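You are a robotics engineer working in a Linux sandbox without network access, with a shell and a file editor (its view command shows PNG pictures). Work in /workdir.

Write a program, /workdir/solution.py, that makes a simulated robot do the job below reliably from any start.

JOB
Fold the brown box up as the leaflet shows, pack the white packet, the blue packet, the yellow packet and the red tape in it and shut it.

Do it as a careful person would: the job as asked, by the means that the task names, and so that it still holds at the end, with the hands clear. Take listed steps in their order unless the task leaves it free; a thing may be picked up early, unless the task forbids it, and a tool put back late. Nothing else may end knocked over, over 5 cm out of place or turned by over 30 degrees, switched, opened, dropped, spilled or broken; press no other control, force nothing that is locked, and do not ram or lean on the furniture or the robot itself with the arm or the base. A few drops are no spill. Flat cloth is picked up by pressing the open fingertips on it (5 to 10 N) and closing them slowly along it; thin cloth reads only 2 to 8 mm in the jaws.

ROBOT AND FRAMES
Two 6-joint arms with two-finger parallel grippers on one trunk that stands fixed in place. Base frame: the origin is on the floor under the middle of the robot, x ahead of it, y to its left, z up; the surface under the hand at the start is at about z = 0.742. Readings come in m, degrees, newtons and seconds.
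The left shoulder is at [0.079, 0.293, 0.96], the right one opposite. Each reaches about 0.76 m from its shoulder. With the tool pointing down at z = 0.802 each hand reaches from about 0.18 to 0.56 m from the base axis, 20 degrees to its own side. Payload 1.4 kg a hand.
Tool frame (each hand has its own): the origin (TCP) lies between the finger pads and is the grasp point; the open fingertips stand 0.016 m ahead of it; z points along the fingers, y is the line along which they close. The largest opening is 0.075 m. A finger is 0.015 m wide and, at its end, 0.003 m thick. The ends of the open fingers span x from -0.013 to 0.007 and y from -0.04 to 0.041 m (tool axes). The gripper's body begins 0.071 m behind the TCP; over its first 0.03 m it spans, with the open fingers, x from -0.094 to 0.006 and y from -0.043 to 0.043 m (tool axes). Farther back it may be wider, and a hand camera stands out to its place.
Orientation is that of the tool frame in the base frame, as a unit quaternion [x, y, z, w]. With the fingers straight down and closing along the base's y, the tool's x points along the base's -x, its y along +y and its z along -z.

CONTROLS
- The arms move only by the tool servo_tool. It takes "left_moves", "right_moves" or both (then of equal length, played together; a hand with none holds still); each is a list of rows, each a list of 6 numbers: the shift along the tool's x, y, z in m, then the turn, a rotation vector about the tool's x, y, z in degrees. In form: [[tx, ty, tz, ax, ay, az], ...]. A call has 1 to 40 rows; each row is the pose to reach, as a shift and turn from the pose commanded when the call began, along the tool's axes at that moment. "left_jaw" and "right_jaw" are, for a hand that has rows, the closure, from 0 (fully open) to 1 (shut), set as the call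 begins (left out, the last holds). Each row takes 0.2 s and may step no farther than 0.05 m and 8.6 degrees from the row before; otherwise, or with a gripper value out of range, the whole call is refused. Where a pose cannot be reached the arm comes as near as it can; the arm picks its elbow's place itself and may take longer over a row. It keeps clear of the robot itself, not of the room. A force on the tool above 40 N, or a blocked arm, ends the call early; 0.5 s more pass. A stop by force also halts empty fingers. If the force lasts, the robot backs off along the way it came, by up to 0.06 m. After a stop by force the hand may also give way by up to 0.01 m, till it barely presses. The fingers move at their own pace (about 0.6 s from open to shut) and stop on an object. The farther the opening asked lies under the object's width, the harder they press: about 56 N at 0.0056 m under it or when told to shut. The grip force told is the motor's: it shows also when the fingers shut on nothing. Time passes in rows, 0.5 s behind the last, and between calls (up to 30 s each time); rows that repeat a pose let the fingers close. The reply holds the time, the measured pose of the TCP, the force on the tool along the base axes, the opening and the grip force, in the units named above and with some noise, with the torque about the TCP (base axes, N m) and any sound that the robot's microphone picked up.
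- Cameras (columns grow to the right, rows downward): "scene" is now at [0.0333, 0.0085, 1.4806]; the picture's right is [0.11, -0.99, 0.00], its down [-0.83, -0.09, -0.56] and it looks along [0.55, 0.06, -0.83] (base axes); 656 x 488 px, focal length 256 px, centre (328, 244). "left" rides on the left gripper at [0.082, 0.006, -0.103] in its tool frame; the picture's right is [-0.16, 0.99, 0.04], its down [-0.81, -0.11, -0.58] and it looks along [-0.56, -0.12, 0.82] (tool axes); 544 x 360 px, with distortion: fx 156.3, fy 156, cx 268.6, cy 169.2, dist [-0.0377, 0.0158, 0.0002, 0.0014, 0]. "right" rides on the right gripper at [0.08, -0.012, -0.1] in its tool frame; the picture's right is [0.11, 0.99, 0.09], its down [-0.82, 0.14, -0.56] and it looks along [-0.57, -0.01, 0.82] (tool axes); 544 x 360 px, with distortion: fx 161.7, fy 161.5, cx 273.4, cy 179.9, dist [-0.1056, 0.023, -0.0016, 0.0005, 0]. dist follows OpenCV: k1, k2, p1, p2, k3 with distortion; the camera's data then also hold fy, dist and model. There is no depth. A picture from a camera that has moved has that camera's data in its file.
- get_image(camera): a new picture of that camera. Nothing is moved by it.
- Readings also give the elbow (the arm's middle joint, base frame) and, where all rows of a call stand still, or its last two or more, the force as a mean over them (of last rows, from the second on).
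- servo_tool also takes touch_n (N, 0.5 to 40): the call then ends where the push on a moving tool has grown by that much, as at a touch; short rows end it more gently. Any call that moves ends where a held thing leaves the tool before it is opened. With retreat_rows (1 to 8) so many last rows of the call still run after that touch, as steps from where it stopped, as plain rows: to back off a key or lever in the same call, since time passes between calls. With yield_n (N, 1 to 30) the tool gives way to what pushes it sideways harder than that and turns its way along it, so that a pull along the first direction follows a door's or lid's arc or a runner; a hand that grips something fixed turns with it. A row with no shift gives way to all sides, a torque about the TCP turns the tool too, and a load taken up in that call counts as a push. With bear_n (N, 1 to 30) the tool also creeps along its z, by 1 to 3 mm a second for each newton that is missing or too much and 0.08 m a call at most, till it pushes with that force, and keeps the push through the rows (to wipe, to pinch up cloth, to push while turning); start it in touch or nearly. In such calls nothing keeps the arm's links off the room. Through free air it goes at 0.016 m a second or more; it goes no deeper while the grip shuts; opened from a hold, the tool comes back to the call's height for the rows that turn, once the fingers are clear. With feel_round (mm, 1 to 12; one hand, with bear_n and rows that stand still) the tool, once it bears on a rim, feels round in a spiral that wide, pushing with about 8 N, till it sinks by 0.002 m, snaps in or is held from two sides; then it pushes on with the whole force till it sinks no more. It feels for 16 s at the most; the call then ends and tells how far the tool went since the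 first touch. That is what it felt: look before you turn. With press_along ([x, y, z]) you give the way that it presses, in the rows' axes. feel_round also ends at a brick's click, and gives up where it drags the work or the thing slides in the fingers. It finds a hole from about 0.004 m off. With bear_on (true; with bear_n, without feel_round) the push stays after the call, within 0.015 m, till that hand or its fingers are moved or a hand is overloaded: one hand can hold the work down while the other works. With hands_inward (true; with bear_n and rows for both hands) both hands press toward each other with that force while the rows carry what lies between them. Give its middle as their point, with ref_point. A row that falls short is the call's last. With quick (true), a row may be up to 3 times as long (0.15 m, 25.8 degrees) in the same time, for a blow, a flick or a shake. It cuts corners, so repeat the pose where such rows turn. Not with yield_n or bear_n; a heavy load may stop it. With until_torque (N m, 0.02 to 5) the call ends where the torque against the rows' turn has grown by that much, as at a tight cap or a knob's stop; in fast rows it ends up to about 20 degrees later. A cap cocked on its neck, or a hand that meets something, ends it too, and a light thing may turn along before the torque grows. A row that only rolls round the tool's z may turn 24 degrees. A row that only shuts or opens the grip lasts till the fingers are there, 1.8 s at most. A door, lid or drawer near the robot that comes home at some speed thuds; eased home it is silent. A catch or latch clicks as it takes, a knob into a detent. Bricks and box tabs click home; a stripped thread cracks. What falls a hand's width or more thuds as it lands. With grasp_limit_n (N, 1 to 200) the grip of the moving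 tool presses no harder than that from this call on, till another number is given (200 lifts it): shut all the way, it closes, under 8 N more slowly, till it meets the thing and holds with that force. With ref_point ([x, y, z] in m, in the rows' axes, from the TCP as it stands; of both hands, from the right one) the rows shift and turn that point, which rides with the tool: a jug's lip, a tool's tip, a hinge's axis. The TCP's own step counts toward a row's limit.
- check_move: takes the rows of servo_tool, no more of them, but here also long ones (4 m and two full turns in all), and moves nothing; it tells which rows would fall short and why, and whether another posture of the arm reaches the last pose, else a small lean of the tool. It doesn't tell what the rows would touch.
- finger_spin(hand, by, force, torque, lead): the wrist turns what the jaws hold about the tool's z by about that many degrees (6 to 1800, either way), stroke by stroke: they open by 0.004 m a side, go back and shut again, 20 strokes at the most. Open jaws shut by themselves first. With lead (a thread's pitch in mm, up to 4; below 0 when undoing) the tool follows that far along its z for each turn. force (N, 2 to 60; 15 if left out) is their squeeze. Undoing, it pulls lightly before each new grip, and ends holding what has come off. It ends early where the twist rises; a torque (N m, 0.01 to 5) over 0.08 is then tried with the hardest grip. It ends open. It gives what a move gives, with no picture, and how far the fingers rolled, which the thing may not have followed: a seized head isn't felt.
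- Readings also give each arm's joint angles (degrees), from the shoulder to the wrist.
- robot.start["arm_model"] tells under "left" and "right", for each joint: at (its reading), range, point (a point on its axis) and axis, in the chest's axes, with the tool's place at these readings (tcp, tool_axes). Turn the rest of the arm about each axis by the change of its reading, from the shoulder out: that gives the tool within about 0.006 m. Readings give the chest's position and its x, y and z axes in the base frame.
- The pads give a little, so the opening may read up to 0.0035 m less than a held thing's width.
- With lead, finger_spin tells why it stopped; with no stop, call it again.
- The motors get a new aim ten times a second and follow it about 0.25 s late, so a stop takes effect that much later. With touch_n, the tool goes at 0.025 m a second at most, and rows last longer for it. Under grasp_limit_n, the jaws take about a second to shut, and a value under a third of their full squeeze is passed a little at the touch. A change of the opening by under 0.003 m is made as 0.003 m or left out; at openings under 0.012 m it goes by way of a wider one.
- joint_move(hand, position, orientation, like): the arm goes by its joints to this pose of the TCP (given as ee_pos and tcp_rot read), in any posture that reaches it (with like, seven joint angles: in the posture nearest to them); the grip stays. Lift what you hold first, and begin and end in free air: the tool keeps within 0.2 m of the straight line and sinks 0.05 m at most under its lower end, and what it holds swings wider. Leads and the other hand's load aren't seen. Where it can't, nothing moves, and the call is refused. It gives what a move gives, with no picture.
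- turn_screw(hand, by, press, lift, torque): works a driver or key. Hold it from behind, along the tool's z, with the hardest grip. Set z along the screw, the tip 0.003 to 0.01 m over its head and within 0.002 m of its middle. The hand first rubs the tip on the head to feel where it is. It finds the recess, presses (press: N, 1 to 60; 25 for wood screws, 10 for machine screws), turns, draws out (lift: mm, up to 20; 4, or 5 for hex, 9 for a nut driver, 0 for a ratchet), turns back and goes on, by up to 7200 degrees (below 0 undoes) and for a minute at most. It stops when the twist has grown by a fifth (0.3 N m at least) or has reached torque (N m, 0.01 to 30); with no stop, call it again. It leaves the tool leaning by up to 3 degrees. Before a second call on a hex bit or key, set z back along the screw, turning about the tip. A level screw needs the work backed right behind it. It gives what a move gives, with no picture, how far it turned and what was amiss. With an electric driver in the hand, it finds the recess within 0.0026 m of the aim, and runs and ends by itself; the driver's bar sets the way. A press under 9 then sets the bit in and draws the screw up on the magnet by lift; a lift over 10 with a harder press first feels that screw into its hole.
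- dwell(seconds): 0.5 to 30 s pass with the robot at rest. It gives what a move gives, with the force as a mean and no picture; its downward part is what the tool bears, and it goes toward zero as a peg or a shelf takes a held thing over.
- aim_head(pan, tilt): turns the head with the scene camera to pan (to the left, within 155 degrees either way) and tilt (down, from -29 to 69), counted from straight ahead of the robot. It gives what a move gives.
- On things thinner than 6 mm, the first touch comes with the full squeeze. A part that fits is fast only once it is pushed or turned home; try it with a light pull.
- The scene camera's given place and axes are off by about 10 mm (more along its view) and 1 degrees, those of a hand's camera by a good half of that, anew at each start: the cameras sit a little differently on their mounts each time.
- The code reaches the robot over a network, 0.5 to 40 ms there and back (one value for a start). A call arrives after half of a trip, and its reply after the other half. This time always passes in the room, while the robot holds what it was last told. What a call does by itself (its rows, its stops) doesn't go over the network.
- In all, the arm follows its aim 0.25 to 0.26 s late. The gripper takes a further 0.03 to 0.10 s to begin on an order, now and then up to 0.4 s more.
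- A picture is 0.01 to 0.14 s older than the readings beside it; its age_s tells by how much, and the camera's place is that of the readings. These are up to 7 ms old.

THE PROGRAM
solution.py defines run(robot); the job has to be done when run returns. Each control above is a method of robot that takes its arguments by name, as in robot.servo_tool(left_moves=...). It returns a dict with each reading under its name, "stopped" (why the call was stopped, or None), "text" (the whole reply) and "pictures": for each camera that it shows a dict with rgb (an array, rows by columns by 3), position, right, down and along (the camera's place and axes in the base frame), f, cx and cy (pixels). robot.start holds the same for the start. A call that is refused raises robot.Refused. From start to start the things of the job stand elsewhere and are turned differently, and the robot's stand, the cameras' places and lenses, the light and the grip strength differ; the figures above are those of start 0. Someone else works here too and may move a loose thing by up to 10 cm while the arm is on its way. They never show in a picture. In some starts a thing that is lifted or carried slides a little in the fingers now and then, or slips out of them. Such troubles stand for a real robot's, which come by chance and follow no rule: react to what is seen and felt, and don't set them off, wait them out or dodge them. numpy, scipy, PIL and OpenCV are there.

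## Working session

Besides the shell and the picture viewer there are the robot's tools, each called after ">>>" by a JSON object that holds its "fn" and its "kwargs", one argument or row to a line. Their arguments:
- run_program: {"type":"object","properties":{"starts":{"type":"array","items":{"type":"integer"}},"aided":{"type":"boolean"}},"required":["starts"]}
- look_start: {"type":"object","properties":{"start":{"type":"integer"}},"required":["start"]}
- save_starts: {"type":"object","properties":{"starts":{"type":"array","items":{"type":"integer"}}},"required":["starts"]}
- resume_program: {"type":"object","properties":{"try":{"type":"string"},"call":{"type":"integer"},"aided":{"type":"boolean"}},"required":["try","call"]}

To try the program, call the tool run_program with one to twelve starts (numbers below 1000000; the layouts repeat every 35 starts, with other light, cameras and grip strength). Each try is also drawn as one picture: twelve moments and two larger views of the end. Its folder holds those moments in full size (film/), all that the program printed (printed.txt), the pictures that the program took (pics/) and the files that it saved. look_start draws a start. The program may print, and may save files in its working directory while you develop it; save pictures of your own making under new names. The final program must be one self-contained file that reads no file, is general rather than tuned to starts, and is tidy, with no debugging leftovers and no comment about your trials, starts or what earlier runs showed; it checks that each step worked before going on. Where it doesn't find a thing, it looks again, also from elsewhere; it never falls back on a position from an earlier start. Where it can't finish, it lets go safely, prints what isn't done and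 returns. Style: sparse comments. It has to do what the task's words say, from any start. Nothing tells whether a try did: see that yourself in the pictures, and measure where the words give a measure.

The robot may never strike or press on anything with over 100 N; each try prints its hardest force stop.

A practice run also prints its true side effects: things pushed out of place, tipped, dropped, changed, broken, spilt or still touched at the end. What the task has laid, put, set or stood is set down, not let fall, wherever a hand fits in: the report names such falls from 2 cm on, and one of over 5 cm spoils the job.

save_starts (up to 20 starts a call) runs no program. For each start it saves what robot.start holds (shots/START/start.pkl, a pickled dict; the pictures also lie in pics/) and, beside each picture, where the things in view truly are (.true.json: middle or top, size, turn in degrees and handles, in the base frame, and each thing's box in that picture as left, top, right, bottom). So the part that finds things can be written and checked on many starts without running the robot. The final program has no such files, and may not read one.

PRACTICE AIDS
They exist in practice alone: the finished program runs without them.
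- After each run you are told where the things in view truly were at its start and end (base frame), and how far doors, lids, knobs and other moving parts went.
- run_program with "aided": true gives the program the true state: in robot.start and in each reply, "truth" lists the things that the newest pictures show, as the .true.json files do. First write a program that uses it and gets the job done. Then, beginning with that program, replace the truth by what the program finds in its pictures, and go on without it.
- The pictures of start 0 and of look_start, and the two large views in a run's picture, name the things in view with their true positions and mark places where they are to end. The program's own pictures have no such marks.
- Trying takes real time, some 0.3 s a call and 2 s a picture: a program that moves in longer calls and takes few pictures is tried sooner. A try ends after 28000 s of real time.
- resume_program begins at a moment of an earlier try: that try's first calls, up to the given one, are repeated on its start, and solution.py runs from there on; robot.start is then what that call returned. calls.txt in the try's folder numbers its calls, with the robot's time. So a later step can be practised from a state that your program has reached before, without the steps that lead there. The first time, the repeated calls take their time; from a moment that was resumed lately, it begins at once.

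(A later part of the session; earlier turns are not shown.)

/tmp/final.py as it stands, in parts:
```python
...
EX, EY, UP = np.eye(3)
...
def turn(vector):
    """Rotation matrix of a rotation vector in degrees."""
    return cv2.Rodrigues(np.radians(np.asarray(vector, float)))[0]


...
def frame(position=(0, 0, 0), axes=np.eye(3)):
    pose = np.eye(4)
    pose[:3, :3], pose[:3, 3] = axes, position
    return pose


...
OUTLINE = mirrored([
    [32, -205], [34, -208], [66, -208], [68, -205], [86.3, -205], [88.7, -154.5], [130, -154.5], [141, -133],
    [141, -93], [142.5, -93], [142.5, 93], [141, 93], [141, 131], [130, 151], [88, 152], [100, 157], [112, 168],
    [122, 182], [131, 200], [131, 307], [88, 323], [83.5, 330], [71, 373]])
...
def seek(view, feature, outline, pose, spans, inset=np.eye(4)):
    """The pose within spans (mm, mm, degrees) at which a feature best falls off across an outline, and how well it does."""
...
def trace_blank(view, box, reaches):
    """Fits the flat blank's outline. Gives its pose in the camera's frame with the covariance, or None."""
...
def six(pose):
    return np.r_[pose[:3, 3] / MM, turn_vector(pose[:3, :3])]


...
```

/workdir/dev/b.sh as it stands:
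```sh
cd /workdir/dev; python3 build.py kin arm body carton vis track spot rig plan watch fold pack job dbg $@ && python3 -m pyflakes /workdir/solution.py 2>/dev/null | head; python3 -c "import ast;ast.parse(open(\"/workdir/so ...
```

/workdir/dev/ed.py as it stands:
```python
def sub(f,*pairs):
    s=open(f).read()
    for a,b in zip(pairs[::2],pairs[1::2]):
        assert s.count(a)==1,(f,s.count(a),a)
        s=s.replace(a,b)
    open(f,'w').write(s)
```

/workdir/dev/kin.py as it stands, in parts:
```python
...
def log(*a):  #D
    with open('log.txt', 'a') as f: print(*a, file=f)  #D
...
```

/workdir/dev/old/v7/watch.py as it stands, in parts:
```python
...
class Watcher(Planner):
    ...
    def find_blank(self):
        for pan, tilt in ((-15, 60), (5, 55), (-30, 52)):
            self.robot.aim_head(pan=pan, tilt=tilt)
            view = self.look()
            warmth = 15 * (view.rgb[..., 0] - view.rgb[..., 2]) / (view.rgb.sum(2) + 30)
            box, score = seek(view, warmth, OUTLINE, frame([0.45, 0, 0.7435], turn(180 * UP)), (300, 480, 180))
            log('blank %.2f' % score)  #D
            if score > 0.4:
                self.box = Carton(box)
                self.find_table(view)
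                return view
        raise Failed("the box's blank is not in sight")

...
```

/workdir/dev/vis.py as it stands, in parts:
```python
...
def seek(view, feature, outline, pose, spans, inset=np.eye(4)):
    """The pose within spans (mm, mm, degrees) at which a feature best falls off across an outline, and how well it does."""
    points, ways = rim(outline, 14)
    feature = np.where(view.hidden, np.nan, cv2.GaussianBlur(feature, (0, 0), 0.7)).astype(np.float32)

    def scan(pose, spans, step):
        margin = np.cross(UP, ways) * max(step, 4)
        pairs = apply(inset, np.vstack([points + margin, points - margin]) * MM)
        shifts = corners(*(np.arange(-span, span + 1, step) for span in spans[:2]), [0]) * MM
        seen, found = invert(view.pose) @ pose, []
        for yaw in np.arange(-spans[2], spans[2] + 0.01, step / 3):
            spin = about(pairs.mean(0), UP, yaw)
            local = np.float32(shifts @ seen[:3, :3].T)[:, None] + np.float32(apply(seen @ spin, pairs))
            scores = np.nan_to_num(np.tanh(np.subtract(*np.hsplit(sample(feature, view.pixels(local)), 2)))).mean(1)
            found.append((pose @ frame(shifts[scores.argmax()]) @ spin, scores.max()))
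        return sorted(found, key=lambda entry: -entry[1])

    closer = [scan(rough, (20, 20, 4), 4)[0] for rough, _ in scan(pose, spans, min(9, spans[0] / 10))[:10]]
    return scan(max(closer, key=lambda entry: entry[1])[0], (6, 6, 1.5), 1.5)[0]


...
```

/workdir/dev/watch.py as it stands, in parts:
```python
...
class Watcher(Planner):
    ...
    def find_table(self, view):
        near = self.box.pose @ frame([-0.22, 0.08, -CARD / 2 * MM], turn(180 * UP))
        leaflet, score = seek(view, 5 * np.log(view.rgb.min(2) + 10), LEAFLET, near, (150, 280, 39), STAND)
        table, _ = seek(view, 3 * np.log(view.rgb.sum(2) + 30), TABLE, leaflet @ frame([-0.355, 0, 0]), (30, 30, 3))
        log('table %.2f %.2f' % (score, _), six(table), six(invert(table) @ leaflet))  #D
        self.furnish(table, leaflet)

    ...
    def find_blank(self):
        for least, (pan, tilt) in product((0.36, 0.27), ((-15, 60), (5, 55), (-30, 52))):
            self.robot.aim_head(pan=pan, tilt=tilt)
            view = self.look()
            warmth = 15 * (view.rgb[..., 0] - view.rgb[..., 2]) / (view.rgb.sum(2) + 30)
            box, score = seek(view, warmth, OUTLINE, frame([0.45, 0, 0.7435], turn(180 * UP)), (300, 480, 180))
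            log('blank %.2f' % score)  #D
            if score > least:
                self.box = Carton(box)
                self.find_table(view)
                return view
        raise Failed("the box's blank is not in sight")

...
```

View /workdir/view/a.png

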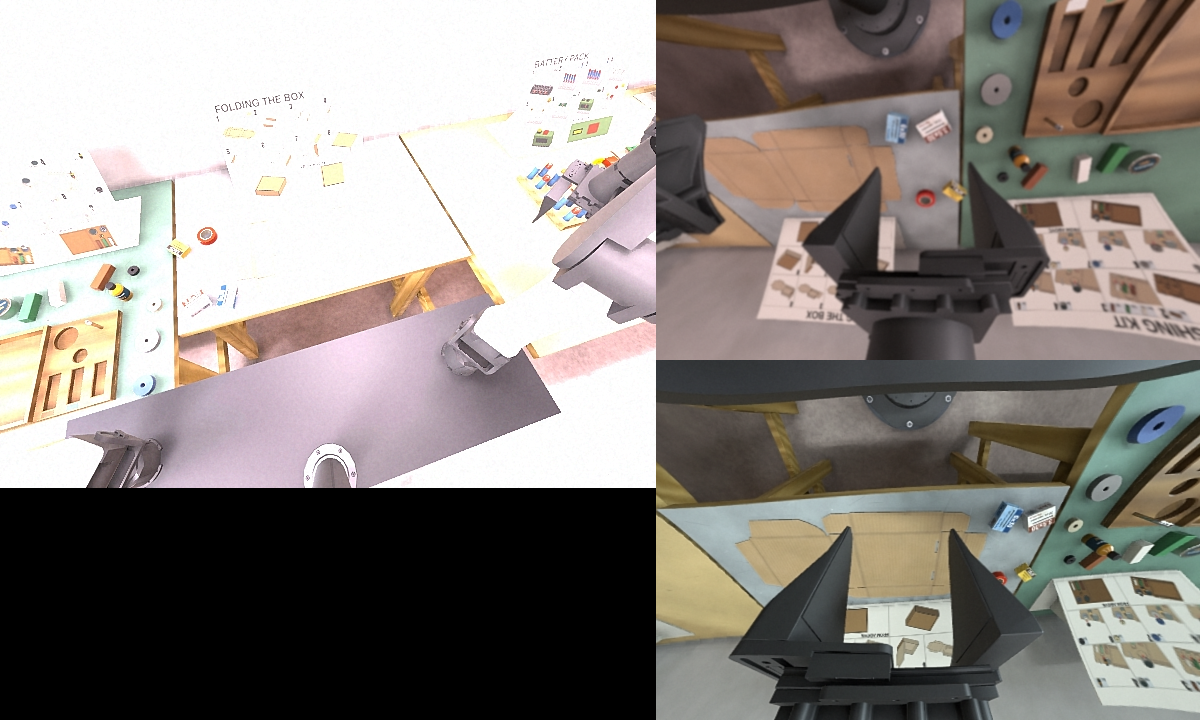

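```bash
cd /workdir/dev; cat > e_.py <<'EOF'
from ed import sub
sub('watch.py','''        for least, (pan, tilt) in product((0.36, 0.27), ((-15, 60), (5, 55), (-30, 52))):''','''        for pan, tilt in ((-15, 60), (5, 55), (-30, 52)):''',
'''            box, score = seek(view, warmth, OUTLINE, frame([0.45, 0, 0.7435], turn(180 * UP)), (300, 480, 180))
            log('blank %.2f' % score)  #D
            if score > least:
''','''            box = seek(view, warmth, OUTLINE, frame([0.45, 0, 0.7435], turn(180 * UP)), (300, 480, 180))
            if trace_blank(view, box, (5, 3, 2)):
''',
'leaflet, score = seek(','leaflet = seek(','table, _ = seek(','table = seek(',
"log('table %.2f %.2f' % (score, _), six(table)","log('table', six(table)")
sub('vis.py',', and how well it does."""','."""','(6, 6, 1.5), 1.5)[0]','(6, 6, 1.5), 1.5)[0][0]')
EOF
python3 e_.py; grep -n "seek(" *.py | cut -c1-120; grep -n "product" kin.py arm.py body.py carton.py vis.py track.py spot.py rig.py plan.py watch.py fold.py pack.py job.py | cut -c1-100; cat /tmp/m0.txt; cat sum.py; cat final.py
```

```text
e_.py:3:'''            box, score = seek(view, warmth, OUTLINE, frame([0.45, 0, 0.7435], turn(180 * UP)), (300, 480, 180
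e_.py:6:''','''            box = seek(view, warmth, OUTLINE, frame([0.45, 0, 0.7435], turn(180 * UP)), (300, 480, 180))
e_.py:9:'leaflet, score = seek(','leaflet = seek(','table, _ = seek(','table = seek(',
s3.py:16:        box, score = seek(view, warmth, OUTLINE, frame([0.45, 0, 0.7435], turn(180 * UP)), (300, 480, 180))
t11.py:7:    box, score = seek(view, warmth, OUTLINE, frame([0.45, 0, 0.7435], turn(180 * UP)), (300, 480, 180))
t11.py:9:    print(r,six(box),score,'without:',seek(view, warmth, OUTLINE, frame([0.45, 0, 0.7435], turn(180 * UP)), (30
vis.py:78:def seek(view, feature, outline, pose, spans, inset=np.eye(4)):
watch.py:53:        leaflet = seek(view, 5 * np.log(view.rgb.min(2) + 10), LEAFLET, near, (150, 280, 39), STAND)
watch.py:54:        table = seek(view, 3 * np.log(view.rgb.sum(2) + 30), TABLE, leaflet @ frame([-0.355, 0, 0]), (30, 30
watch.py:73:            box = seek(view, warmth, OUTLINE, frame([0.45, 0, 0.7435], turn(180 * UP)), (300, 480, 180))
kin.py:5:from itertools import islice, product
plan.py:78:                for arm, along, flip, lean, tilt in product(arms or self.arms, places, (0
plan.py:83:        for arm, lean, roll, bank in product(arms or self.arms, leans, rolls, banks):
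plan.py:94:                     cost=abs(lean) / 60 + abs(tilt - tilts[0]) / 40, **more) for tilt, l
fold.py:128:        spots = list(product((0, -35, 35), (255, 200, 125) if "front" in name else (-122
fold.py:165:        way, pin = first(self.pinned(self.ranked(ways, path, STANDING), list(product((0,
fold.py:233:        way, pin = first(self.pinned(self.ranked(ways, path, FRONT | {"floor"}), list(pr
fold.py:325:        pin = first(self.pins(puller, list(product((0, 35), (-45, -25, -60))), 16, pulle
pack.py:17:        for corner, spin in product(corners(*INSIDE.T, [0])[:, :2], range(0, 360, 30 if t
pack.py:20:            for shares in product((0.6, 0), repeat=2):
pack.py:63:        for arm, spin, lean, play in product(self.arms, range(0, 360, 30 if thing.round e
pack.py:129:        for arm, swerve, length in product(self.arms, (0, -25, 25, -50, 50), (0.09, 0.05
pack.py:160:        for x, y, yaw in product(np.arange(0.1, 0.25, 0.02), np.arange(-0.04, 0.29, 0.03
51 144s drags 6 carries 9 slides 1 lacks 2 ok
16 164s drags 6 carries 10 slides 0 lacks 5 ok
68 90s drags 3 carries 5 slides 5 lacks 1 ok
import sys,glob,re,collections
for d in sorted(glob.glob(f'/workdir/runs/{sys.argv[1]}_*')):
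    T=open(d+'/log.txt').read(); L=T.split('\n')
    sb=[]; last=''
    for l in L:
        if re.match(r'\d+ ',l): last=' '.join(l.split()[:3])[:22]
        if 'SETBACK' in l: sb.append(last+': '+l.split('SETBACK ')[1].replace('the ',''))
        if re.search('leant|thud|crack|slip',l): sb.append(last+': !'+l[-70:])
        if 'travel lacks -' in l and float(l.split()[2])<-.3: sb.append(last+': '+l.strip())
    see=[l for l in L if ' see' in l]
    n=collections.Counter(l.split()[1] for l in L if re.match(r'\d+ ',l))
    print(d[-3:],re.findall(r'(?m)^blank (.*)',T),T.count('\nsurvey'),dict((k,v) for k,v in n.items() if k in('drag','carry','slide','shut','press_lid','stroke','mend_front')),see[-1].strip() if see else '',[l[:150] for l in L if l[:3] in('END','DON')],open(d+'/printed.txt').read()[:200])
    for s in sb: print('     ',s)
import re,sys,ast
out=[]
for f in 'kin arm body carton vis track spot rig plan watch fold pack job'.split():
    t=open(f'/workdir/dev/{f}.py').read()
    t=re.sub(r'(?m)^from \w+ import \*\n','',t)
    t=re.sub(r'(?m)^.*  #D\n','',t)
    t=re.sub(r'(?m)^( *).*  #D (.*)$',r'\1\2',t)
    t=re.sub(r'(?m); self\.say\(.*\)$','',t)
    out.append(t.strip('\n'))
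t='\n\n\n'.join(out)+'\n'
ast.parse(t)
assert not re.search(r'(?<!np\.)\blog\(|say\(|dbg|WHYS|\.why\b|#D',t)
open(sys.argv[1] if sys.argv[1:] else '/workdir/solution.py','w').write(t)
print(t.count('\n'),'lines')
```

```bash
cd /workdir/dev; sleep 240; cat /tmp/m0.txt; bash b.sh aided x2; cat x2.py aided.py; wc -l ../solution.py
```

```text
51 144s drags 6 carries 9 slides 1 lacks 2 ok
16 164s drags 6 carries 10 slides 0 lacks 5 ok
68 90s drags 3 carries 5 slides 5 lacks 1 ok
86 148s drags 8 carries 7 slides 0 lacks 1 ok
from aided import *
def run(robot):
    rig=Dev(Spy(robot)); rig.quiet=QUIET
    guarded(rig,rig.work)
from dbg import *
QUIET=('tilt','press','close','start','squeeze','stand','pinched','dragged','break','over','lift')
def guarded(rig,f):
    try: f()
    except Exception as e: rig.ended(e)
    else: log('DONE',rig.robot.calls,rig.robot.time)
    save(rig)
def resumed(robot,cls=Dev):
    name=open('/workdir/dev/resume.txt').read().split()
    for n in name:
        rig=load(cls,robot,n); rig.quiet=(); rig.snaps=()
        if all(np.linalg.norm((a.read@invert(TIP))[:3,3]-robot.start[a.name+'_ee_pos'])<.0015 for a in rig.arms) and n.split('/')[0][3:]==os.path.basename(os.getcwd())[3:] or len(name)==1: return rig
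2511 ../solution.py
```

>>> {"fn": "run_program", "kwargs": {
  "starts": [506,523,524,491,492,495,496,497,499,500],
  "aided": true
}}

```text
start 506: the simulator could not run this start; take another

start 523: the program ran to its end; ended at 2144 s after 1023 calls; force stops 0; side effects: none; picture: runs/107_start523/film.png
truly, at the start (base frame, m): brown box middle [0.337, -0.055, 0.748], turned 137.0 degrees; white packet middle [0.511, 0.249, 0.757], turned 27.0 degrees; brown box inside top [0.336, -0.056, 0.749], turned 137.0 degrees; blue packet middle [0.705, -0.054, 0.757], turned -91.0 degrees; yellow packet middle [0.588, -0.039, 0.756], turned -139.0 degrees; red tape middle [0.555, 0.074, 0.756], turned 147.0 degrees; brown box back wall middle [0.253, -0.144, 0.748], turned to -0.0 degrees (shut 90.0, open 0.0); brown box left side middle [0.422, -0.135, 0.748], turned to 0.0 degrees (shut 90.0, open 0.0); brown box left back ear middle [0.339, -0.224, 0.748], turned to 0.0 degrees (shut 90.0, open 0.0); brown box right side middle [0.251, 0.025, 0.748], turned to -0.0 degrees (shut 90.0, open 0.0); brown box right back ear middle [0.168, -0.064, 0.748], turned to 0.0 degrees (shut 90.0, open 0.0); brown box right front ear middle [0.335, 0.115, 0.748], turned to -0.0 degrees (shut 90.0, open 0.0); brown box front wall middle [0.42, 0.035, 0.748], turned to -0.0 degrees (shut 90.0, open 0.0); brown box lid middle [0.173, -0.23, 0.748], turned to 0.0 degrees (shut 90.0, open 0.0); brown box left front ear middle [0.506, -0.045, 0.748], turned to -0.0 degrees (shut 90.0, open 0.0); brown box wall top middle [0.44, 0.056, 0.748], turned to -0.0 degrees (shut 90.0, open 0.0)
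truly, at the end (base frame, m): brown box middle [0.383, 0.078, 0.748], turned 157.0 degrees; white packet middle [0.403, 0.025, 0.76], turned 67.0 degrees; brown box inside top [0.383, 0.076, 0.749], turned 157.0 degrees; blue packet middle [0.334, 0.048, 0.76], turned -22.0 degrees; yellow packet middle [0.431, 0.091, 0.759], turned 67.0 degrees; red tape middle [0.363, 0.11, 0.759], turned 80.0 degrees; brown box lid flap middle [0.281, -0.165, 0.928], turned to 55.9 degrees (shut 90.0, open 0.0); medium buffing wheel middle [0.456, 0.418, 0.753], turned -125.0 degrees; battery cell middle [-0.112, -0.696, 0.785], turned 50.0 degrees; battery cell middle [-0.145, -0.667, 0.785], turned 50.0 degrees
truly, parts that move: brown box back wall turns from 90 (shut) to 0 (open) degrees: -0 at the start, -0.2 to 90.5 on the way, 37.7 at the end; brown box left side turns from 90 (shut) to 0 (open) degrees: 0 at the start, 0 to 145.3 on the way, 88.8 at the end; brown box left back ear turns from 90 (shut) to 0 (open) degrees: 0 at the start, -20.9 to 147.7 on the way, 87.1 at the end; brown box right side turns from 90 (shut) to 0 (open) degrees: -0 at the start, -0 to 147.5 on the way, 90 at the end; brown box right back ear turns from 90 (shut) to 0 (open) degrees: 0 at the start, -26.6 to 155 on the way, 90.7 at the end; brown box right front ear turns from 90 (shut) to 0 (open) degrees: -0 at the start, -26.3 to 148.2 on the way, 89.6 at the end; brown box front wall turns from 90 (shut) to 0 (open) degrees: -0 at the start, -0.8 to 90.6 on the way, 89.5 at the end; brown box lid turns from 90 (shut) to 0 (open) degrees: 0 at the start, -3.5 to 21.1 on the way, 7.1 at the end
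Not done: pack it, shut it (the things don't get into the box).

start 524: the program ran to its end; ended at 1931 s after 895 calls; force stops 4, the hardest at 40 N; side effects: none; picture: runs/107_start524/film.png
truly, at the start (base frame, m): brown box middle [0.373, -0.134, 0.738], turned 179.0 degrees; white packet middle [0.369, 0.163, 0.748], turned 170.0 degrees; brown box inside top [0.373, -0.136, 0.74], turned 179.0 degrees; blue packet middle [0.424, 0.237, 0.747], turned -49.0 degrees; yellow packet middle [0.476, 0.137, 0.747], turned 73.0 degrees; red tape middle [0.653, 0.141, 0.746], turned -86.0 degrees; brown box right side middle [0.256, -0.131, 0.738], turned to 0.0 degrees (shut 90.0, open 0.0); brown box right front ear middle [0.259, -0.009, 0.738], turned to -0.0 degrees (shut 90.0, open 0.0); brown box front wall middle [0.376, -0.012, 0.738], turned to -0.0 degrees (shut 90.0, open 0.0); brown box inner wall middle [0.378, 0.045, 0.738], turned to 0.0 degrees (shut 90.0, open 0.0); large buffing wheel middle [0.302, 0.337, 0.744], turned -87.0 degrees; brown box wall top middle [0.377, 0.017, 0.738], turned to -0.0 degrees (shut 90.0, open 0.0); small buffing wheel middle [0.382, 0.329, 0.744], turned -117.0 degrees; medium buffing wheel middle [0.197, 0.337, 0.744], turned -75.0 degrees; brown box right back ear middle [0.253, -0.253, 0.738], turned to 0.0 degrees (shut 90.0, open 0.0); brown box back wall middle [0.37, -0.257, 0.738], turned to -0.0 degrees (shut 90.0, open 0.0)
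truly, at the end (base frame, m): brown box middle [0.42, -0.014, 0.738], turned -178.0 degrees; polishing case middle [0.298, 0.594, 0.774], turned -102.0 degrees; medium buffing wheel middle [0.197, 0.337, 0.744], turned -75.0 degrees; large buffing wheel middle [0.302, 0.337, 0.744], turned -87.0 degrees; small buffing wheel middle [0.382, 0.329, 0.744], turned -117.0 degrees; oil bottle middle [0.467, 0.408, 0.775], turned -75.0 degrees; brown polish bar middle [0.468, 0.475, 0.749], turned -103.0 degrees; green polish bar middle [0.495, 0.648, 0.749], turned -105.0 degrees; white polish bar middle [0.522, 0.514, 0.749], turned -103.0 degrees; knurled nut middle [0.51, 0.366, 0.744], turned 31.0 degrees
truly, parts that move: brown box right side turns from 90 (shut) to 0 (open) degrees: 0 at the start, 0 to 143.6 on the way, 90 at the end; brown box right front ear turns from 90 (shut) to 0 (open) degrees: -0 at the start, -16.5 to 154.8 on the way, 89.6 at the end; brown box front wall turns from 90 (shut) to 0 (open) degrees: -0 at the start, -0.1 to 91.2 on the way, 89.5 at the end; brown box inner wall turns from 90 (shut) to 0 (open) degrees: 0 at the start, -0.1 to 109 on the way, 99 at the end; brown box wall top turns from 90 (shut) to 0 (open) degrees: -0 at the start, -0.5 to 98.2 on the way, 80.1 at the end; brown box right back ear turns from 90 (shut) to 0 (open) degrees: 0 at the start, -16.8 to 157.7 on the way, 89.5 at the end; brown box back wall turns from 90 (shut) to 0 (open) degrees: -0 at the start, -0.6 to 90.5 on the way, 87.7 at the end; brown box left side turns from 90 (shut) to 0 (open) degrees: 0 at the start, 0 to 140.9 on the way, 89.6 at the end

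start 491: the program ran to its end; ended at 1584 s after 777 calls; force stops 0; side effects: none; picture: runs/107_start491/film.png
truly, at the start (base frame, m): brown box middle [0.445, -0.046, 0.732], turned 166.0 degrees; white packet middle [0.323, 0.156, 0.741], turned 63.0 degrees; brown box inside top [0.444, -0.047, 0.733], turned 166.0 degrees; blue packet middle [0.55, 0.216, 0.741], turned 174.0 degrees; yellow packet middle [0.647, 0.23, 0.74], turned -1.0 degrees; red tape middle [0.444, 0.199, 0.74], turned 42.0 degrees; brown box right back ear middle [0.302, -0.136, 0.732], turned to 0.0 degrees (shut 90.0, open 0.0); brown box right side middle [0.331, -0.018, 0.732], turned to 0.0 degrees (shut 90.0, open 0.0); brown box back wall middle [0.416, -0.164, 0.732], turned to -0.0 degrees (shut 90.0, open 0.0); large buffing wheel middle [0.27, 0.316, 0.737], turned -61.0 degrees; brown box right lid wing middle [0.283, -0.256, 0.732], turned to 0.0 degrees (shut 90.0, open 0.0); knurled nut middle [0.423, 0.333, 0.738], turned 130.0 degrees; small buffing wheel middle [0.371, 0.394, 0.737], turned -57.0 degrees; brown box right front ear middle [0.36, 0.101, 0.732], turned to -0.0 degrees (shut 90.0, open 0.0); brown box lid middle [0.388, -0.278, 0.732], turned to 0.0 degrees (shut 90.0, open 0.0); medium buffing wheel middle [0.154, 0.323, 0.737], turned -101.0 degrees
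truly, at the end (base frame, m): polishing case middle [0.203, 0.587, 0.767], turned -92.0 degrees; white polish bar middle [0.386, 0.57, 0.742], turned -81.0 degrees; small buffing wheel middle [0.371, 0.394, 0.737], turned -57.0 degrees; green polish bar middle [0.391, 0.629, 0.742], turned -93.0 degrees; large buffing wheel middle [0.27, 0.316, 0.737], turned -61.0 degrees; oil bottle middle [0.438, 0.445, 0.768], turned -35.0 degrees; brown polish bar middle [0.432, 0.525, 0.742], turned -63.0 degrees; knurled nut middle [0.423, 0.333, 0.738], turned 130.0 degrees
truly, parts that move: brown box right back ear turns from 90 (shut) to 0 (open) degrees: 0 at the start, -25.2 to 157.2 on the way, 89.5 at the end; brown box right side turns from 90 (shut) to 0 (open) degrees: 0 at the start, 0 to 147.1 on the way, 89.7 at the end; brown box back wall turns from 90 (shut) to 0 (open) degrees: -0 at the start, -0.2 to 90.5 on the way, 87.7 at the end; brown box right lid wing turns from 90 (shut) to 0 (open) degrees: 0 at the start, 0 to 159.9 on the way, 94 at the end; brown box right front ear turns from 90 (shut) to 0 (open) degrees: -0 at the start, -24.9 to 154.6 on the way, 89.6 at the end; brown box lid turns from 90 (shut) to 0 (open) degrees: 0 at the start, -2.2 to 94.4 on the way, 94.4 at the end; brown box front wall turns from 90 (shut) to 0 (open) degrees: -0 at the start, -0.3 to 90.6 on the way, 89.5 at the end; brown box left back ear turns from 90 (shut) to 0 (open) degrees: 0 at the start, -25.3 to 153.3 on the way, 89.5 at the end

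start 492: the program ran to its end; ended at 1511 s after 730 calls; force stops 0; side effects: none; picture: runs/107_start492/film.png
truly, at the start (base frame, m): brown box middle [0.343, -0.131, 0.732], turned 160.0 degrees; white packet middle [0.36, 0.114, 0.742], turned -33.0 degrees; brown box inside top [0.343, -0.133, 0.734], turned 160.0 degrees; blue packet middle [0.575, 0.004, 0.741], turned 15.0 degrees; yellow packet middle [0.488, 0.123, 0.741], turned -110.0 degrees; red tape middle [0.29, 0.138, 0.74], turned 70.0 degrees; brown box right side middle [0.233, -0.092, 0.732], turned to 0.0 degrees (shut 90.0, open 0.0); brown box front wall middle [0.385, -0.016, 0.732], turned to -0.0 degrees (shut 90.0, open 0.0); brown box back wall middle [0.302, -0.247, 0.732], turned to -0.0 degrees (shut 90.0, open 0.0); brown box right front ear middle [0.275, 0.023, 0.732], turned to -0.0 degrees (shut 90.0, open 0.0); brown box right back ear middle [0.192, -0.206, 0.732], turned to 0.0 degrees (shut 90.0, open 0.0); brown box left side middle [0.454, -0.171, 0.732], turned to 0.0 degrees (shut 90.0, open 0.0); brown box wall top middle [0.394, 0.011, 0.732], turned to -0.0 degrees (shut 90.0, open 0.0); small buffing wheel middle [0.37, 0.229, 0.738], turned -90.0 degrees; brown box inner wall middle [0.404, 0.038, 0.732], turned to 0.0 degrees (shut 90.0, open 0.0); brown box left front ear middle [0.495, -0.056, 0.732], turned to -0.0 degrees (shut 90.0, open 0.0)
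truly, at the end (base frame, m): brown box middle [0.415, -0.032, 0.732], turned 173.0 degrees; polishing case middle [0.269, 0.507, 0.768], turned -96.0 degrees; large buffing wheel middle [0.258, 0.269, 0.738], turned -96.0 degrees; oil bottle middle [0.387, 0.294, 0.769], turned -149.0 degrees; green polish bar middle [0.49, 0.526, 0.743], turned -94.0 degrees; brown polish bar middle [0.446, 0.364, 0.743], turned -48.0 degrees; white polish bar middle [0.5, 0.46, 0.743], turned -107.0 degrees; wax tin middle [0.498, 0.609, 0.744], turned -95.0 degrees; small buffing wheel middle [0.37, 0.229, 0.738], turned -90.0 degrees; knurled nut middle [0.439, 0.277, 0.738], turned 75.0 degrees
truly, parts that move: brown box right side turns from 90 (shut) to 0 (open) degrees: 0 at the start, 0 to 147.4 on the way, 90.1 at the end; brown box front wall turns from 90 (shut) to 0 (open) degrees: -0 at the start, -0.5 to 91.1 on the way, 89.5 at the end; brown box back wall turns from 90 (shut) to 0 (open) degrees: -0 at the start, -0.2 to 90.5 on the way, 87.7 at the end; brown box right front ear turns from 90 (shut) to 0 (open) degrees: -0 at the start, -26.1 to 154.6 on the way, 89.6 at the end; brown box right back ear turns from 90 (shut) to 0 (open) degrees: 0 at the start, -26.4 to 151.8 on the way, 89.5 at the end; brown box left side turns from 90 (shut) to 0 (open) degrees: 0 at the start, 0 to 149.3 on the way, 89.6 at the end; brown box wall top turns from 90 (shut) to 0 (open) degrees: -0 at the start, -0 to 98.2 on the way, 80.2 at the end; brown box inner wall turns from 90 (shut) to 0 (open) degrees: 0 at the start, 0 to 107.2 on the way, 98.9 at the end

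start 495: the program ran to its end; ended at 1429 s after 677 calls; force stops 1, the hardest at 40 N; side effects: none; picture: runs/107_start495/film.png
truly, at the start (base frame, m): brown box middle [0.421, -0.077, 0.745], turned 163.0 degrees; white packet middle [0.515, 0.177, 0.754], turned 179.0 degrees; brown box inside top [0.42, -0.079, 0.746], turned 163.0 degrees; blue packet middle [0.367, 0.182, 0.754], turned -46.0 degrees; yellow packet middle [0.616, 0.233, 0.753], turned 89.0 degrees; red tape middle [0.442, 0.253, 0.753], turned -165.0 degrees; brown box right side middle [0.309, -0.043, 0.745], turned to 0.0 degrees (shut 90.0, open 0.0); knurled nut middle [0.425, 0.366, 0.751], turned 128.0 degrees; brown box right back ear middle [0.273, -0.16, 0.745], turned to 0.0 degrees (shut 90.0, open 0.0); brown box right front ear middle [0.344, 0.074, 0.745], turned to -0.0 degrees (shut 90.0, open 0.0); brown box inner wall middle [0.473, 0.094, 0.745], turned to -0.0 degrees (shut 90.0, open 0.0); small buffing wheel middle [0.36, 0.387, 0.75], turned -89.0 degrees; large buffing wheel middle [0.293, 0.37, 0.75], turned -107.0 degrees; brown box wall top middle [0.465, 0.067, 0.745], turned to -0.0 degrees (shut 90.0, open 0.0); brown box front wall middle [0.456, 0.04, 0.745], turned to -0.0 degrees (shut 90.0, open 0.0); brown box back wall middle [0.385, -0.194, 0.745], turned to -0.0 degrees (shut 90.0, open 0.0)
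truly, at the end (base frame, m): polishing case middle [0.26, 0.623, 0.78], turned -89.0 degrees; medium buffing wheel middle [0.219, 0.392, 0.75], turned -52.0 degrees; large buffing wheel middle [0.293, 0.37, 0.75], turned -107.0 degrees; small buffing wheel middle [0.36, 0.387, 0.75], turned -89.0 degrees; brown polish bar middle [0.429, 0.534, 0.755], turned -73.0 degrees; white polish bar middle [0.435, 0.609, 0.755], turned -87.0 degrees; oil bottle middle [0.489, 0.484, 0.781], turned -69.0 degrees; knurled nut middle [0.425, 0.366, 0.751], turned 128.0 degrees; battery cell middle [0.405, -0.832, 0.782], turned 91.0 degrees; battery cell middle [0.318, -0.878, 0.782], turned 91.0 degrees
truly, parts that move: brown box right side turns from 90 (shut) to 0 (open) degrees: 0 at the start, 0 to 143.3 on the way, 89.7 at the end; brown box right back ear turns from 90 (shut) to 0 (open) degrees: 0 at the start, -15.9 to 150.6 on the way, 89.5 at the end; brown box right front ear turns from 90 (shut) to 0 (open) degrees: -0 at the start, -15.3 to 148.4 on the way, 89.6 at the end; brown box inner wall turns from 90 (shut) to 0 (open) degrees: -0 at the start, -0 to 110.5 on the way, 99.1 at the end; brown box wall top turns from 90 (shut) to 0 (open) degrees: -0 at the start, -0.1 to 97.8 on the way, 80.1 at the end; brown box front wall turns from 90 (shut) to 0 (open) degrees: -0 at the start, -0.8 to 91.4 on the way, 89.5 at the end; brown box back wall turns from 90 (shut) to 0 (open) degrees: -0 at the start, -0.7 to 90.5 on the way, 87.7 at the end; brown box right lid wing turns from 90 (shut) to 0 (open) degrees: 0 at the start, 0 to 162 on the way, 95.4 at the end

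start 496: the program ran to its end; ended at 1736 s after 853 calls; force stops 2, the hardest at 40 N; side effects: none; picture: runs/107_start496/film.png
truly, at the start (base frame, m): brown box middle [0.527, -0.214, 0.745], turned 158.0 degrees; white packet middle [0.698, 0.067, 0.754], turned -80.0 degrees; brown box inside top [0.527, -0.216, 0.746], turned 158.0 degrees; blue packet middle [0.509, 0.132, 0.754], turned -77.0 degrees; yellow packet middle [0.623, 0.079, 0.753], turned 143.0 degrees; red tape middle [0.44, 0.099, 0.753], turned 156.0 degrees; polishing case middle [0.403, 0.553, 0.78], turned -93.0 degrees; medium buffing wheel middle [0.307, 0.301, 0.75], turned -129.0 degrees; brown box right side middle [0.419, -0.17, 0.745], turned to 0.0 degrees (shut 90.0, open 0.0); brown box right back ear middle [0.373, -0.283, 0.745], turned to 0.0 degrees (shut 90.0, open 0.0); brown box right front ear middle [0.466, -0.057, 0.745], turned to -0.0 degrees (shut 90.0, open 0.0); large buffing wheel middle [0.425, 0.255, 0.75], turned -126.0 degrees; brown box right lid wing middle [0.336, -0.398, 0.745], turned to 0.0 degrees (shut 90.0, open 0.0); brown box back wall middle [0.481, -0.328, 0.745], turned to -0.0 degrees (shut 90.0, open 0.0); small buffing wheel middle [0.497, 0.271, 0.75], turned -110.0 degrees; white polish bar middle [0.577, 0.479, 0.755], turned -93.0 degrees
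truly, at the end (base frame, m): brown box inside top [0.467, -0.045, 0.746], turned 177.0 degrees; polishing case middle [0.403, 0.553, 0.78], turned -93.0 degrees; medium buffing wheel middle [0.307, 0.301, 0.75], turned -129.0 degrees; large buffing wheel middle [0.425, 0.255, 0.75], turned -126.0 degrees
truly, parts that move: brown box right side turns from 90 (shut) to 0 (open) degrees: 0 at the start, 0 to 139.6 on the way, 89.8 at the end; brown box right back ear turns from 90 (shut) to 0 (open) degrees: 0 at the start, -7.5 to 155.6 on the way, 89.5 at the end; brown box right front ear turns from 90 (shut) to 0 (open) degrees: -0 at the start, -7.2 to 151.5 on the way, 89.6 at the end; brown box right lid wing turns from 90 (shut) to 0 (open) degrees: 0 at the start, 0 to 158.5 on the way, 93.1 at the end; brown box back wall turns from 90 (shut) to 0 (open) degrees: -0 at the start, -0.7 to 90.5 on the way, 87.7 at the end; brown box front wall turns from 90 (shut) to 0 (open) degrees: -0 at the start, -0.4 to 90.8 on the way, 89.5 at the end; brown box wall top turns from 90 (shut) to 0 (open) degrees: -0 at the start, -0.1 to 98 on the way, 94.2 at the end; brown box lid turns from 90 (shut) to 0 (open) degrees: 0 at the start, -2.5 to 94.4 on the way, 94.4 at the end

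start 497: the program ran to its end; ended at 1486 s after 724 calls; force stops 0; side effects: none; picture: runs/107_start497/film.png
truly, at the start (base frame, m): brown box middle [0.437, -0.133, 0.744], turned -179.0 degrees; white packet middle [0.591, 0.182, 0.753], turned 20.0 degrees; brown box inside top [0.437, -0.135, 0.745], turned -179.0 degrees; blue packet middle [0.31, 0.245, 0.753], turned -163.0 degrees; yellow packet middle [0.42, 0.249, 0.752], turned 176.0 degrees; red tape middle [0.32, 0.164, 0.752], turned 24.0 degrees; brown box right side middle [0.32, -0.136, 0.744], turned to 0.0 degrees (shut 90.0, open 0.0); brown box right front ear middle [0.317, -0.013, 0.744], turned to -0.0 degrees (shut 90.0, open 0.0); small buffing wheel middle [0.366, 0.368, 0.749], turned -85.0 degrees; brown box right back ear middle [0.323, -0.258, 0.744], turned to 0.0 degrees (shut 90.0, open 0.0); large buffing wheel middle [0.259, 0.369, 0.749], turned -103.0 degrees; brown box front wall middle [0.434, -0.011, 0.744], turned to -0.0 degrees (shut 90.0, open 0.0); brown box wall top middle [0.434, 0.018, 0.744], turned to -0.0 degrees (shut 90.0, open 0.0); medium buffing wheel middle [0.183, 0.359, 0.749], turned -106.0 degrees; brown box back wall middle [0.44, -0.255, 0.744], turned to -0.0 degrees (shut 90.0, open 0.0); brown box inner wall middle [0.433, 0.046, 0.744], turned to 0.0 degrees (shut 90.0, open 0.0)
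truly, at the end (base frame, m): brown box middle [0.413, -0.014, 0.744], turned 178.0 degrees; polishing case middle [0.229, 0.622, 0.779], turned -89.0 degrees; oil bottle middle [0.383, 0.499, 0.78], turned -114.0 degrees; medium buffing wheel middle [0.183, 0.359, 0.749], turned -106.0 degrees; large buffing wheel middle [0.259, 0.369, 0.749], turned -103.0 degrees; small buffing wheel middle [0.366, 0.368, 0.749], turned -85.0 degrees; brown polish bar middle [0.434, 0.541, 0.754], turned -117.0 degrees; knurled nut middle [0.443, 0.422, 0.75], turned 97.0 degrees; battery cell middle [0.363, -0.834, 0.781], turned 91.0 degrees; battery cell middle [0.276, -0.88, 0.781], turned 91.0 degrees; battery cell middle [0.407, -0.834, 0.781], turned 91.0 degrees
truly, parts that move: brown box right side turns from 90 (shut) to 0 (open) degrees: 0 at the start, 0 to 147.5 on the way, 89.8 at the end; brown box right front ear turns from 90 (shut) to 0 (open) degrees: -0 at the start, -25.4 to 154 on the way, 89.6 at the end; brown box right back ear turns from 90 (shut) to 0 (open) degrees: 0 at the start, -25.7 to 151.4 on the way, 89.5 at the end; brown box front wall turns from 90 (shut) to 0 (open) degrees: -0 at the start, -0.7 to 90.6 on the way, 89.5 at the end; brown box wall top turns from 90 (shut) to 0 (open) degrees: -0 at the start, -0 to 98 on the way, 94.4 at the end; brown box back wall turns from 90 (shut) to 0 (open) degrees: -0 at the start, -0.7 to 90.5 on the way, 87.7 at the end; brown box inner wall turns from 90 (shut) to 0 (open) degrees: 0 at the start, -0.4 to 108 on the way, 84.9 at the end; brown box right lid wing turns from 90 (shut) to 0 (open) degrees: 0 at the start, 0 to 158.9 on the way, 93.1 at the end

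start 499: the program ran to its end; ended at 1684 s after 793 calls; force stops 2, the hardest at 40 N; side effects: none; picture: runs/107_start499/film.png
truly, at the start (base frame, m): brown box middle [0.476, -0.06, 0.734], turned 167.0 degrees; white packet middle [0.578, 0.224, 0.743], turned 163.0 degrees; brown box inside top [0.475, -0.061, 0.735], turned 167.0 degrees; blue packet middle [0.666, 0.292, 0.743], turned 170.0 degrees; yellow packet middle [0.487, 0.341, 0.742], turned -70.0 degrees; red tape middle [0.345, 0.238, 0.742], turned -138.0 degrees; brown box right side middle [0.362, -0.032, 0.734], turned to 0.0 degrees (shut 90.0, open 0.0); brown box right back ear middle [0.334, -0.151, 0.734], turned to 0.0 degrees (shut 90.0, open 0.0); brown box right front ear middle [0.391, 0.087, 0.734], turned to -0.0 degrees (shut 90.0, open 0.0); large buffing wheel middle [0.276, 0.406, 0.739], turned -97.0 degrees; brown box back wall middle [0.447, -0.178, 0.734], turned to -0.0 degrees (shut 90.0, open 0.0); brown box right lid wing middle [0.315, -0.271, 0.734], turned to 0.0 degrees (shut 90.0, open 0.0); medium buffing wheel middle [0.192, 0.377, 0.739], turned -122.0 degrees; small buffing wheel middle [0.352, 0.439, 0.739], turned -41.0 degrees; brown box inner wall middle [0.518, 0.115, 0.734], turned to -0.0 degrees (shut 90.0, open 0.0); brown box wall top middle [0.511, 0.087, 0.734], turned to -0.0 degrees (shut 90.0, open 0.0)
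truly, at the end (base frame, m): brown box middle [0.421, -0.001, 0.734], turned -175.0 degrees; large buffing wheel middle [0.276, 0.406, 0.739], turned -97.0 degrees; polishing case middle [0.238, 0.67, 0.769], turned -80.0 degrees; medium buffing wheel middle [0.192, 0.377, 0.739], turned -122.0 degrees; small buffing wheel middle [0.352, 0.439, 0.739], turned -41.0 degrees; oil bottle middle [0.437, 0.546, 0.77], turned -79.0 degrees; white polish bar middle [0.422, 0.643, 0.744], turned -82.0 degrees; knurled nut middle [0.468, 0.456, 0.74], turned 76.0 degrees; brown polish bar middle [0.49, 0.592, 0.744], turned -101.0 degrees
truly, parts that move: brown box right side turns from 90 (shut) to 0 (open) degrees: 0 at the start, 0 to 142.2 on the way, 89.7 at the end; brown box right back ear turns from 90 (shut) to 0 (open) degrees: 0 at the start, -13.2 to 153.7 on the way, 89.5 at the end; brown box right front ear turns from 90 (shut) to 0 (open) degrees: -0 at the start, -12.9 to 150.7 on the way, 89.6 at the end; brown box back wall turns from 90 (shut) to 0 (open) degrees: -0 at the start, -0.4 to 90.5 on the way, 87.7 at the end; brown box right lid wing turns from 90 (shut) to 0 (open) degrees: 0 at the start, 0 to 161.6 on the way, 95.1 at the end; brown box inner wall turns from 90 (shut) to 0 (open) degrees: -0 at the start, -0 to 109 on the way, 99 at the end; brown box wall top turns from 90 (shut) to 0 (open) degrees: -0 at the start, -0 to 98 on the way, 80.2 at the end; brown box front wall turns from 90 (shut) to 0 (open) degrees: -0 at the start, -0.1 to 90.8 on the way, 89.5 at the end

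start 500: the program ran to its end; ended at 1964 s after 969 calls; force stops 2, the hardest at 40 N; side effects: none; picture: runs/107_start500/film.png
truly, at the start (base frame, m): brown box middle [0.502, -0.147, 0.734], turned -174.0 degrees; white packet middle [0.346, 0.16, 0.743], turned 59.0 degrees; brown box inside top [0.502, -0.148, 0.735], turned -174.0 degrees; blue packet middle [0.431, 0.228, 0.743], turned -78.0 degrees; yellow packet middle [0.44, 0.123, 0.742], turned -73.0 degrees; red tape middle [0.574, 0.21, 0.742], turned -132.0 degrees; brown box right front ear middle [0.373, -0.037, 0.734], turned to -0.0 degrees (shut 90.0, open 0.0); brown box right side middle [0.386, -0.159, 0.734], turned to 0.0 degrees (shut 90.0, open 0.0); polishing case middle [0.243, 0.556, 0.769], turned -84.0 degrees; brown box front wall middle [0.489, -0.025, 0.734], turned to -0.0 degrees (shut 90.0, open 0.0); brown box right back ear middle [0.398, -0.28, 0.734], turned to 0.0 degrees (shut 90.0, open 0.0); brown box wall top middle [0.486, 0.004, 0.734], turned to -0.0 degrees (shut 90.0, open 0.0); large buffing wheel middle [0.282, 0.321, 0.739], turned -84.0 degrees; white polish bar middle [0.419, 0.556, 0.744], turned -82.0 degrees; medium buffing wheel middle [0.181, 0.316, 0.739], turned -90.0 degrees; brown box inner wall middle [0.483, 0.032, 0.734], turned to 0.0 degrees (shut 90.0, open 0.0)
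truly, at the end (base frame, m): brown box middle [0.431, -0.036, 0.734], turned 178.0 degrees; polishing case middle [0.243, 0.556, 0.769], turned -84.0 degrees; medium buffing wheel middle [0.181, 0.316, 0.739], turned -90.0 degrees; large buffing wheel middle [0.282, 0.321, 0.739], turned -84.0 degrees; white polish bar middle [0.419, 0.556, 0.744], turned -82.0 degrees; oil bottle middle [0.433, 0.372, 0.77], turned -38.0 degrees; green polish bar middle [0.439, 0.622, 0.744], turned -90.0 degrees; brown polish bar middle [0.462, 0.465, 0.744], turned -81.0 degrees; small buffing wheel middle [0.367, 0.313, 0.739], turned -119.0 degrees; wax tin middle [0.443, 0.743, 0.745], turned -124.0 degrees; knurled nut middle [0.458, 0.315, 0.74], turned 125.0 degrees
truly, parts that move: brown box right front ear turns from 90 (shut) to 0 (open) degrees: -0 at the start, -5 to 154 on the way, 89.6 at the end; brown box right side turns from 90 (shut) to 0 (open) degrees: 0 at the start, 0 to 138 on the way, 89.9 at the end; brown box front wall turns from 90 (shut) to 0 (open) degrees: -0 at the start, -0.2 to 94 on the way, 89.5 at the end; brown box right back ear turns from 90 (shut) to 0 (open) degrees: 0 at the start, -5.1 to 157.3 on the way, 89.5 at the end; brown box wall top turns from 90 (shut) to 0 (open) degrees: -0 at the start, -0.5 to 97.7 on the way, 80.8 at the end; brown box inner wall turns from 90 (shut) to 0 (open) degrees: 0 at the start, -0.1 to 111.5 on the way, 98.4 at the end; brown box back wall turns from 90 (shut) to 0 (open) degrees: -0 at the start, -0.6 to 90.5 on the way, 87.7 at the end; brown box right lid wing turns from 90 (shut) to 0 (open) degrees: 0 at the start, 0 to 159.1 on the way, 93.6 at the end
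```

```bash
cd /workdir/dev; cat /tmp/m1.txt; python3 sum.py 107; ls ../runs/107_start506; tail -5 ../runs/107_start506/log.txt; tail -3 ../runs/107_start506/calls.txt | cut -c1-200; grep -n "raise_back" ../runs/107_start523/log.txt; tail -60 ../runs/107_start523/log.txt | cut -c1-170
```

```text
16 164s drags 6 carries 10 slides 0 lacks 5 ok
51 144s drags 6 carries 9 slides 1 lacks 2 ok
68 90s drags 3 carries 5 slides 5 lacks 1 ok
86 148s drags 8 carries 7 slides 0 lacks 1 ok
121 713s drags 5 carries 13 slides 3 lacks 7 ok
138 87s drags 5 carries 5 slides 5 lacks 0 ok
491 [] 1 {'stroke': 23, 'drag': 3, 'carry': 6, 'shut': 1} 776 see2 0.85 bw=93/88 lid=88/94 flap=71/85! ['DONE 777 1583.8'] 
492 [] 1 {'stroke': 22, 'drag': 3, 'carry': 4, 'shut': 1} 729 see2 0.80 bw=92/88 lid=90/94 flap=71/85! ['DONE 730 1510.9'] 
495 [] 1 {'stroke': 19, 'mend_front': 1, 'drag': 1, 'carry': 4, 'shut': 1} 676 see5 0.86 bw=92/88 lid=89/94 flap=100/85! ['DONE 677 1429.3'] 
      297 roll_front l(-25,0: left hand was stopped
496 [] 1 {'stroke': 20, 'drag': 3, 'carry': 4, 'slide': 2, 'shut': 1} 852 see5 0.80 bw=88/88 lid=93/94 flap=82/85 RBe=1/90! ['DONE 853 1736.5'] 
      162 stroke left: right hand was stopped
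      200 lay_over left: right hand was stopped
      345 roll_front l(0,0,-: inner wall jams
      388 roll_front l(-25,0: left hand was stopped
497 [] 1 {'stroke': 22, 'drag': 2, 'carry': 4, 'shut': 1} 723 see2 0.78 bw=92/88 lid=90/94 flap=72/85! ['DONE 724 1486.5'] 
499 [] 1 {'stroke': 25, 'drag': 4, 'carry': 4, 'shut': 1} 792 see2 0.80 bw=92/88 lid=90/94 flap=104/85!?32 ['DONE 793 1683.6'] 
      134 stroke left: left hand was stopped
      188 stroke left: left hand was stopped
500 [] 1 {'stroke': 24, 'drag': 3, 'carry': 4, 'shut': 1} 968 see2 0.74 bw=94/88 lid=87/94 flap=107/85!?32 RBe=0/90! ['DONE 969 1964.4'] 
      158 stroke left: right hand was stopped
      209 stroke left: right hand was stopped
      432 roll_front l(-25,0: inner wall jams
      477 roll_front l(-25,0: front wall jams
      520 roll_front l(-45,0: inner wall jams
      559 roll_front l(-45,0: inner wall jams
506 [] 1 {'stroke': 23, 'drag': 6, 'carry': 5, 'slide': 1} 760 see2 0.73 [] 
523 [] 1 {'stroke': 22, 'drag': 4, 'carry': 5, 'slide': 25} 1019 see2 0.69 ['END 1019 Failed("the things don\'t get into the box") {} [(\'work\', 2362), (\'pack\', 2331)]', 'DONE 1023 2143.8'] Not done: pack it, shut it (the things don't get into the box).

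524 [] 1 {'stroke': 29, 'drag': 7, 'carry': 4, 'shut': 1} 894 see3 0.81 bw=93/88 lid=88/94 flap=70/85! ['DONE 895 1930.9'] 
      57 stroke left: right hand was stopped
      90 stroke left: right hand was stopped
      170 stroke right: left hand was stopped
      455 stroke left: right hand was stopped
log.txt
pics
printed.txt
rec
solution.py
st
  757 slid: r 41,633,14 e0,0,0 F1,-0,-1 | R=194,-536,744/-68
  # 758 servo_tool  ["right hand out of reach, approached as far as the arm can: row 2 (row 2: the arm would meet the robot's body; short by 0.016 m and 0.0 degrees)"]
  760 see2 0.73
  course [429.2 -14.7 117.6] []
764 drag  l(0,0,0,90)0.5 [429.2 -14.7 117.6]
158:600 raise_back r(-30,180,15,42)0.4 r(-40,0,180,0)0.3 l(30,0,-20)0.5
  891 slid: l -223,-12,1 e11,-1,-21 F-3,0,1 | B=693,-47,757/-91
  894 see2 0.84
  894 spot b True fit 0.96 shown 2.4 col 0.70 [ 2.8 15.9  0.9]
  896 spot b True fit 0.94 shown 0.7 col 1.65 [ 2.8 15.9  0.9]
896 slide blue packet l(55,90,0)0.8
  902 on: l -308,5,21 e1,1,-1 F-0,1,4 |
  903 slid: l -206,-9,1 e13,-1,-21 F-3,0,1 | B=693,-47,757/-92
  906 see2 0.83
  906 spot b True fit 0.93 shown 2.0 col 0.66 [ -2.9 -12.9   2.1]
908 slide blue packet l(55,90,0)1.0
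  914 on: l -324,-1,24 e-1,-0,2 F-0,0,4 |
  915 slid: l -222,-12,1 e11,0,-21 F-4,0,1 | B=691,-46,757/-91
  918 see2 0.84
  918 spot b True fit 0.97 shown 2.3 col 0.66 [ -3.4 -13.5   2.3]
920 slide blue packet l(55,90,0)1.0
  927 on: l -321,0,23 e-0,1,1 F-0,-0,4 |
  928 slid: l -219,-12,1 e12,1,-21 F-1,1,3 | B=689,-45,757/-91
  931 see2 0.84
  931 spot b True fit 0.96 shown 2.4 col 0.72 [ 3.1 16.6  1.1]
  933 spot b True fit 0.93 shown 0.7 col 1.64 [ 3.1 16.6  1.1]
933 slide blue packet l(55,-90,0)1.0
  939 on: l -303,4,21 e0,0,-1 F-3,1,3 |
  940 slid: l -242,-6,1 e12,-3,-21 F-4,1,-1 | B=690,-45,757/-91
  943 see2 0.78
945 slide blue packet l(55,90,0)1.0
  951 on: l -322,-1,23 e-2,-1,1 F1,-0,4 |
  952 slid: l -219,-11,1 e12,1,-21 F-5,0,1 | B=687,-44,757/-91
  955 see2 0.83
  955 spot b True fit 0.96 shown 2.4 col 0.72 [ 3.1 16.9  2.3]
  957 spot b True fit 0.95 shown 0.7 col 1.68 [ 3.1 16.9  2.3]
957 slide blue packet l(45,-90,0)0.5
  963 on: l -303,5,24 e-3,1,2 F2,-1,6 |
  964 slid: l -198,-9,1 e13,-0,-21 F-4,1,1 | box384,77/157 B=658,-42,767/-92/T90 R=364,109,759/80 W=404,25,760/67 Y=432,91,759/68
  967 see2 0.80
  967 spot b True fit 0.84 shown 2.4 col 0.50 [-16.8 -14.7   1.9]
  969 spot b True fit 0.91 shown 0.7 col 1.39 [ -2.  -13.2  -2.1]
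969 slide blue packet l(55,-90,0)1.0
  976 on: l -314,2,40 e-7,3,18 F1,0,6 | box383,78/157 B=660,-42,768/-93/T87 R=363,110,759/80 W=403,25,760/67 Y=431,91,759/67
  977 slid: l -238,-1,1 e19,5,-21 F8,0,6 | B=639,-37,757/-101/T180
  980 see2 0.81
982 slide blue packet l(45,-90,0)1.0
  988 on: l -274,5,19 e3,1,-2 F1,-0,4 |
  989 slid: l -227,-3,21 e0,-1,-1 F-3,-0,3 | B=600,-12,757/-101/T180
  992 see2 0.79
994 slide blue packet r(35,-90,0)0.8
  998 on: r -231,1,20 e1,0,-2 F1,-0,4 |
  999 slid: r -174,71,20 e0,0,-1 F-1,-3,3 | B=523,-51,757/-100/T180 lid=7
  1002 see2 0.74
1004 carry blue packet slots r()0.4 r(0,24,24)1.0
  1008 see2 0.81
  1010 down: r -178,63,6 e-0,-0,1 F-0,0,0 o66.3 |
  1011 grip: r -177,64,2 e0,0,-3 F0,-0,-0 o40.9 | box383,78/157 B=522,-52,757/-100/T180
  1012 leg: r -178,63,71 e-1,-0,-4 F-2,-1,-1 o40.9 | B=522,-52,825/-100/T180
  1013 leg: r 36,44,81 e-2,0,3 F1,2,-0 o40.9 | B=335,47,837/-22/T180
  1014 leg: r 37,44,43 e-1,0,-1 F1,2,1 o40.9 | B=334,48,798/-22/T180
  1015 set: r 38,43,6 e1,-0,-1 F-0,0,0 o40.9 | B=334,48,762/-22/T180
  1019 see2 0.69
  1019 spot y False fit 0.46 shown 1.1 col 0.32 [ 5.6 -1.   0.9]
END 1019 Failed("the things don't get into the box") {} [('work', 2362), ('pack', 2331)]
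DONE 1023 2143.8tail: cannot open '../runs/107_start506/calls.txt' for reading: No such file or directory
```

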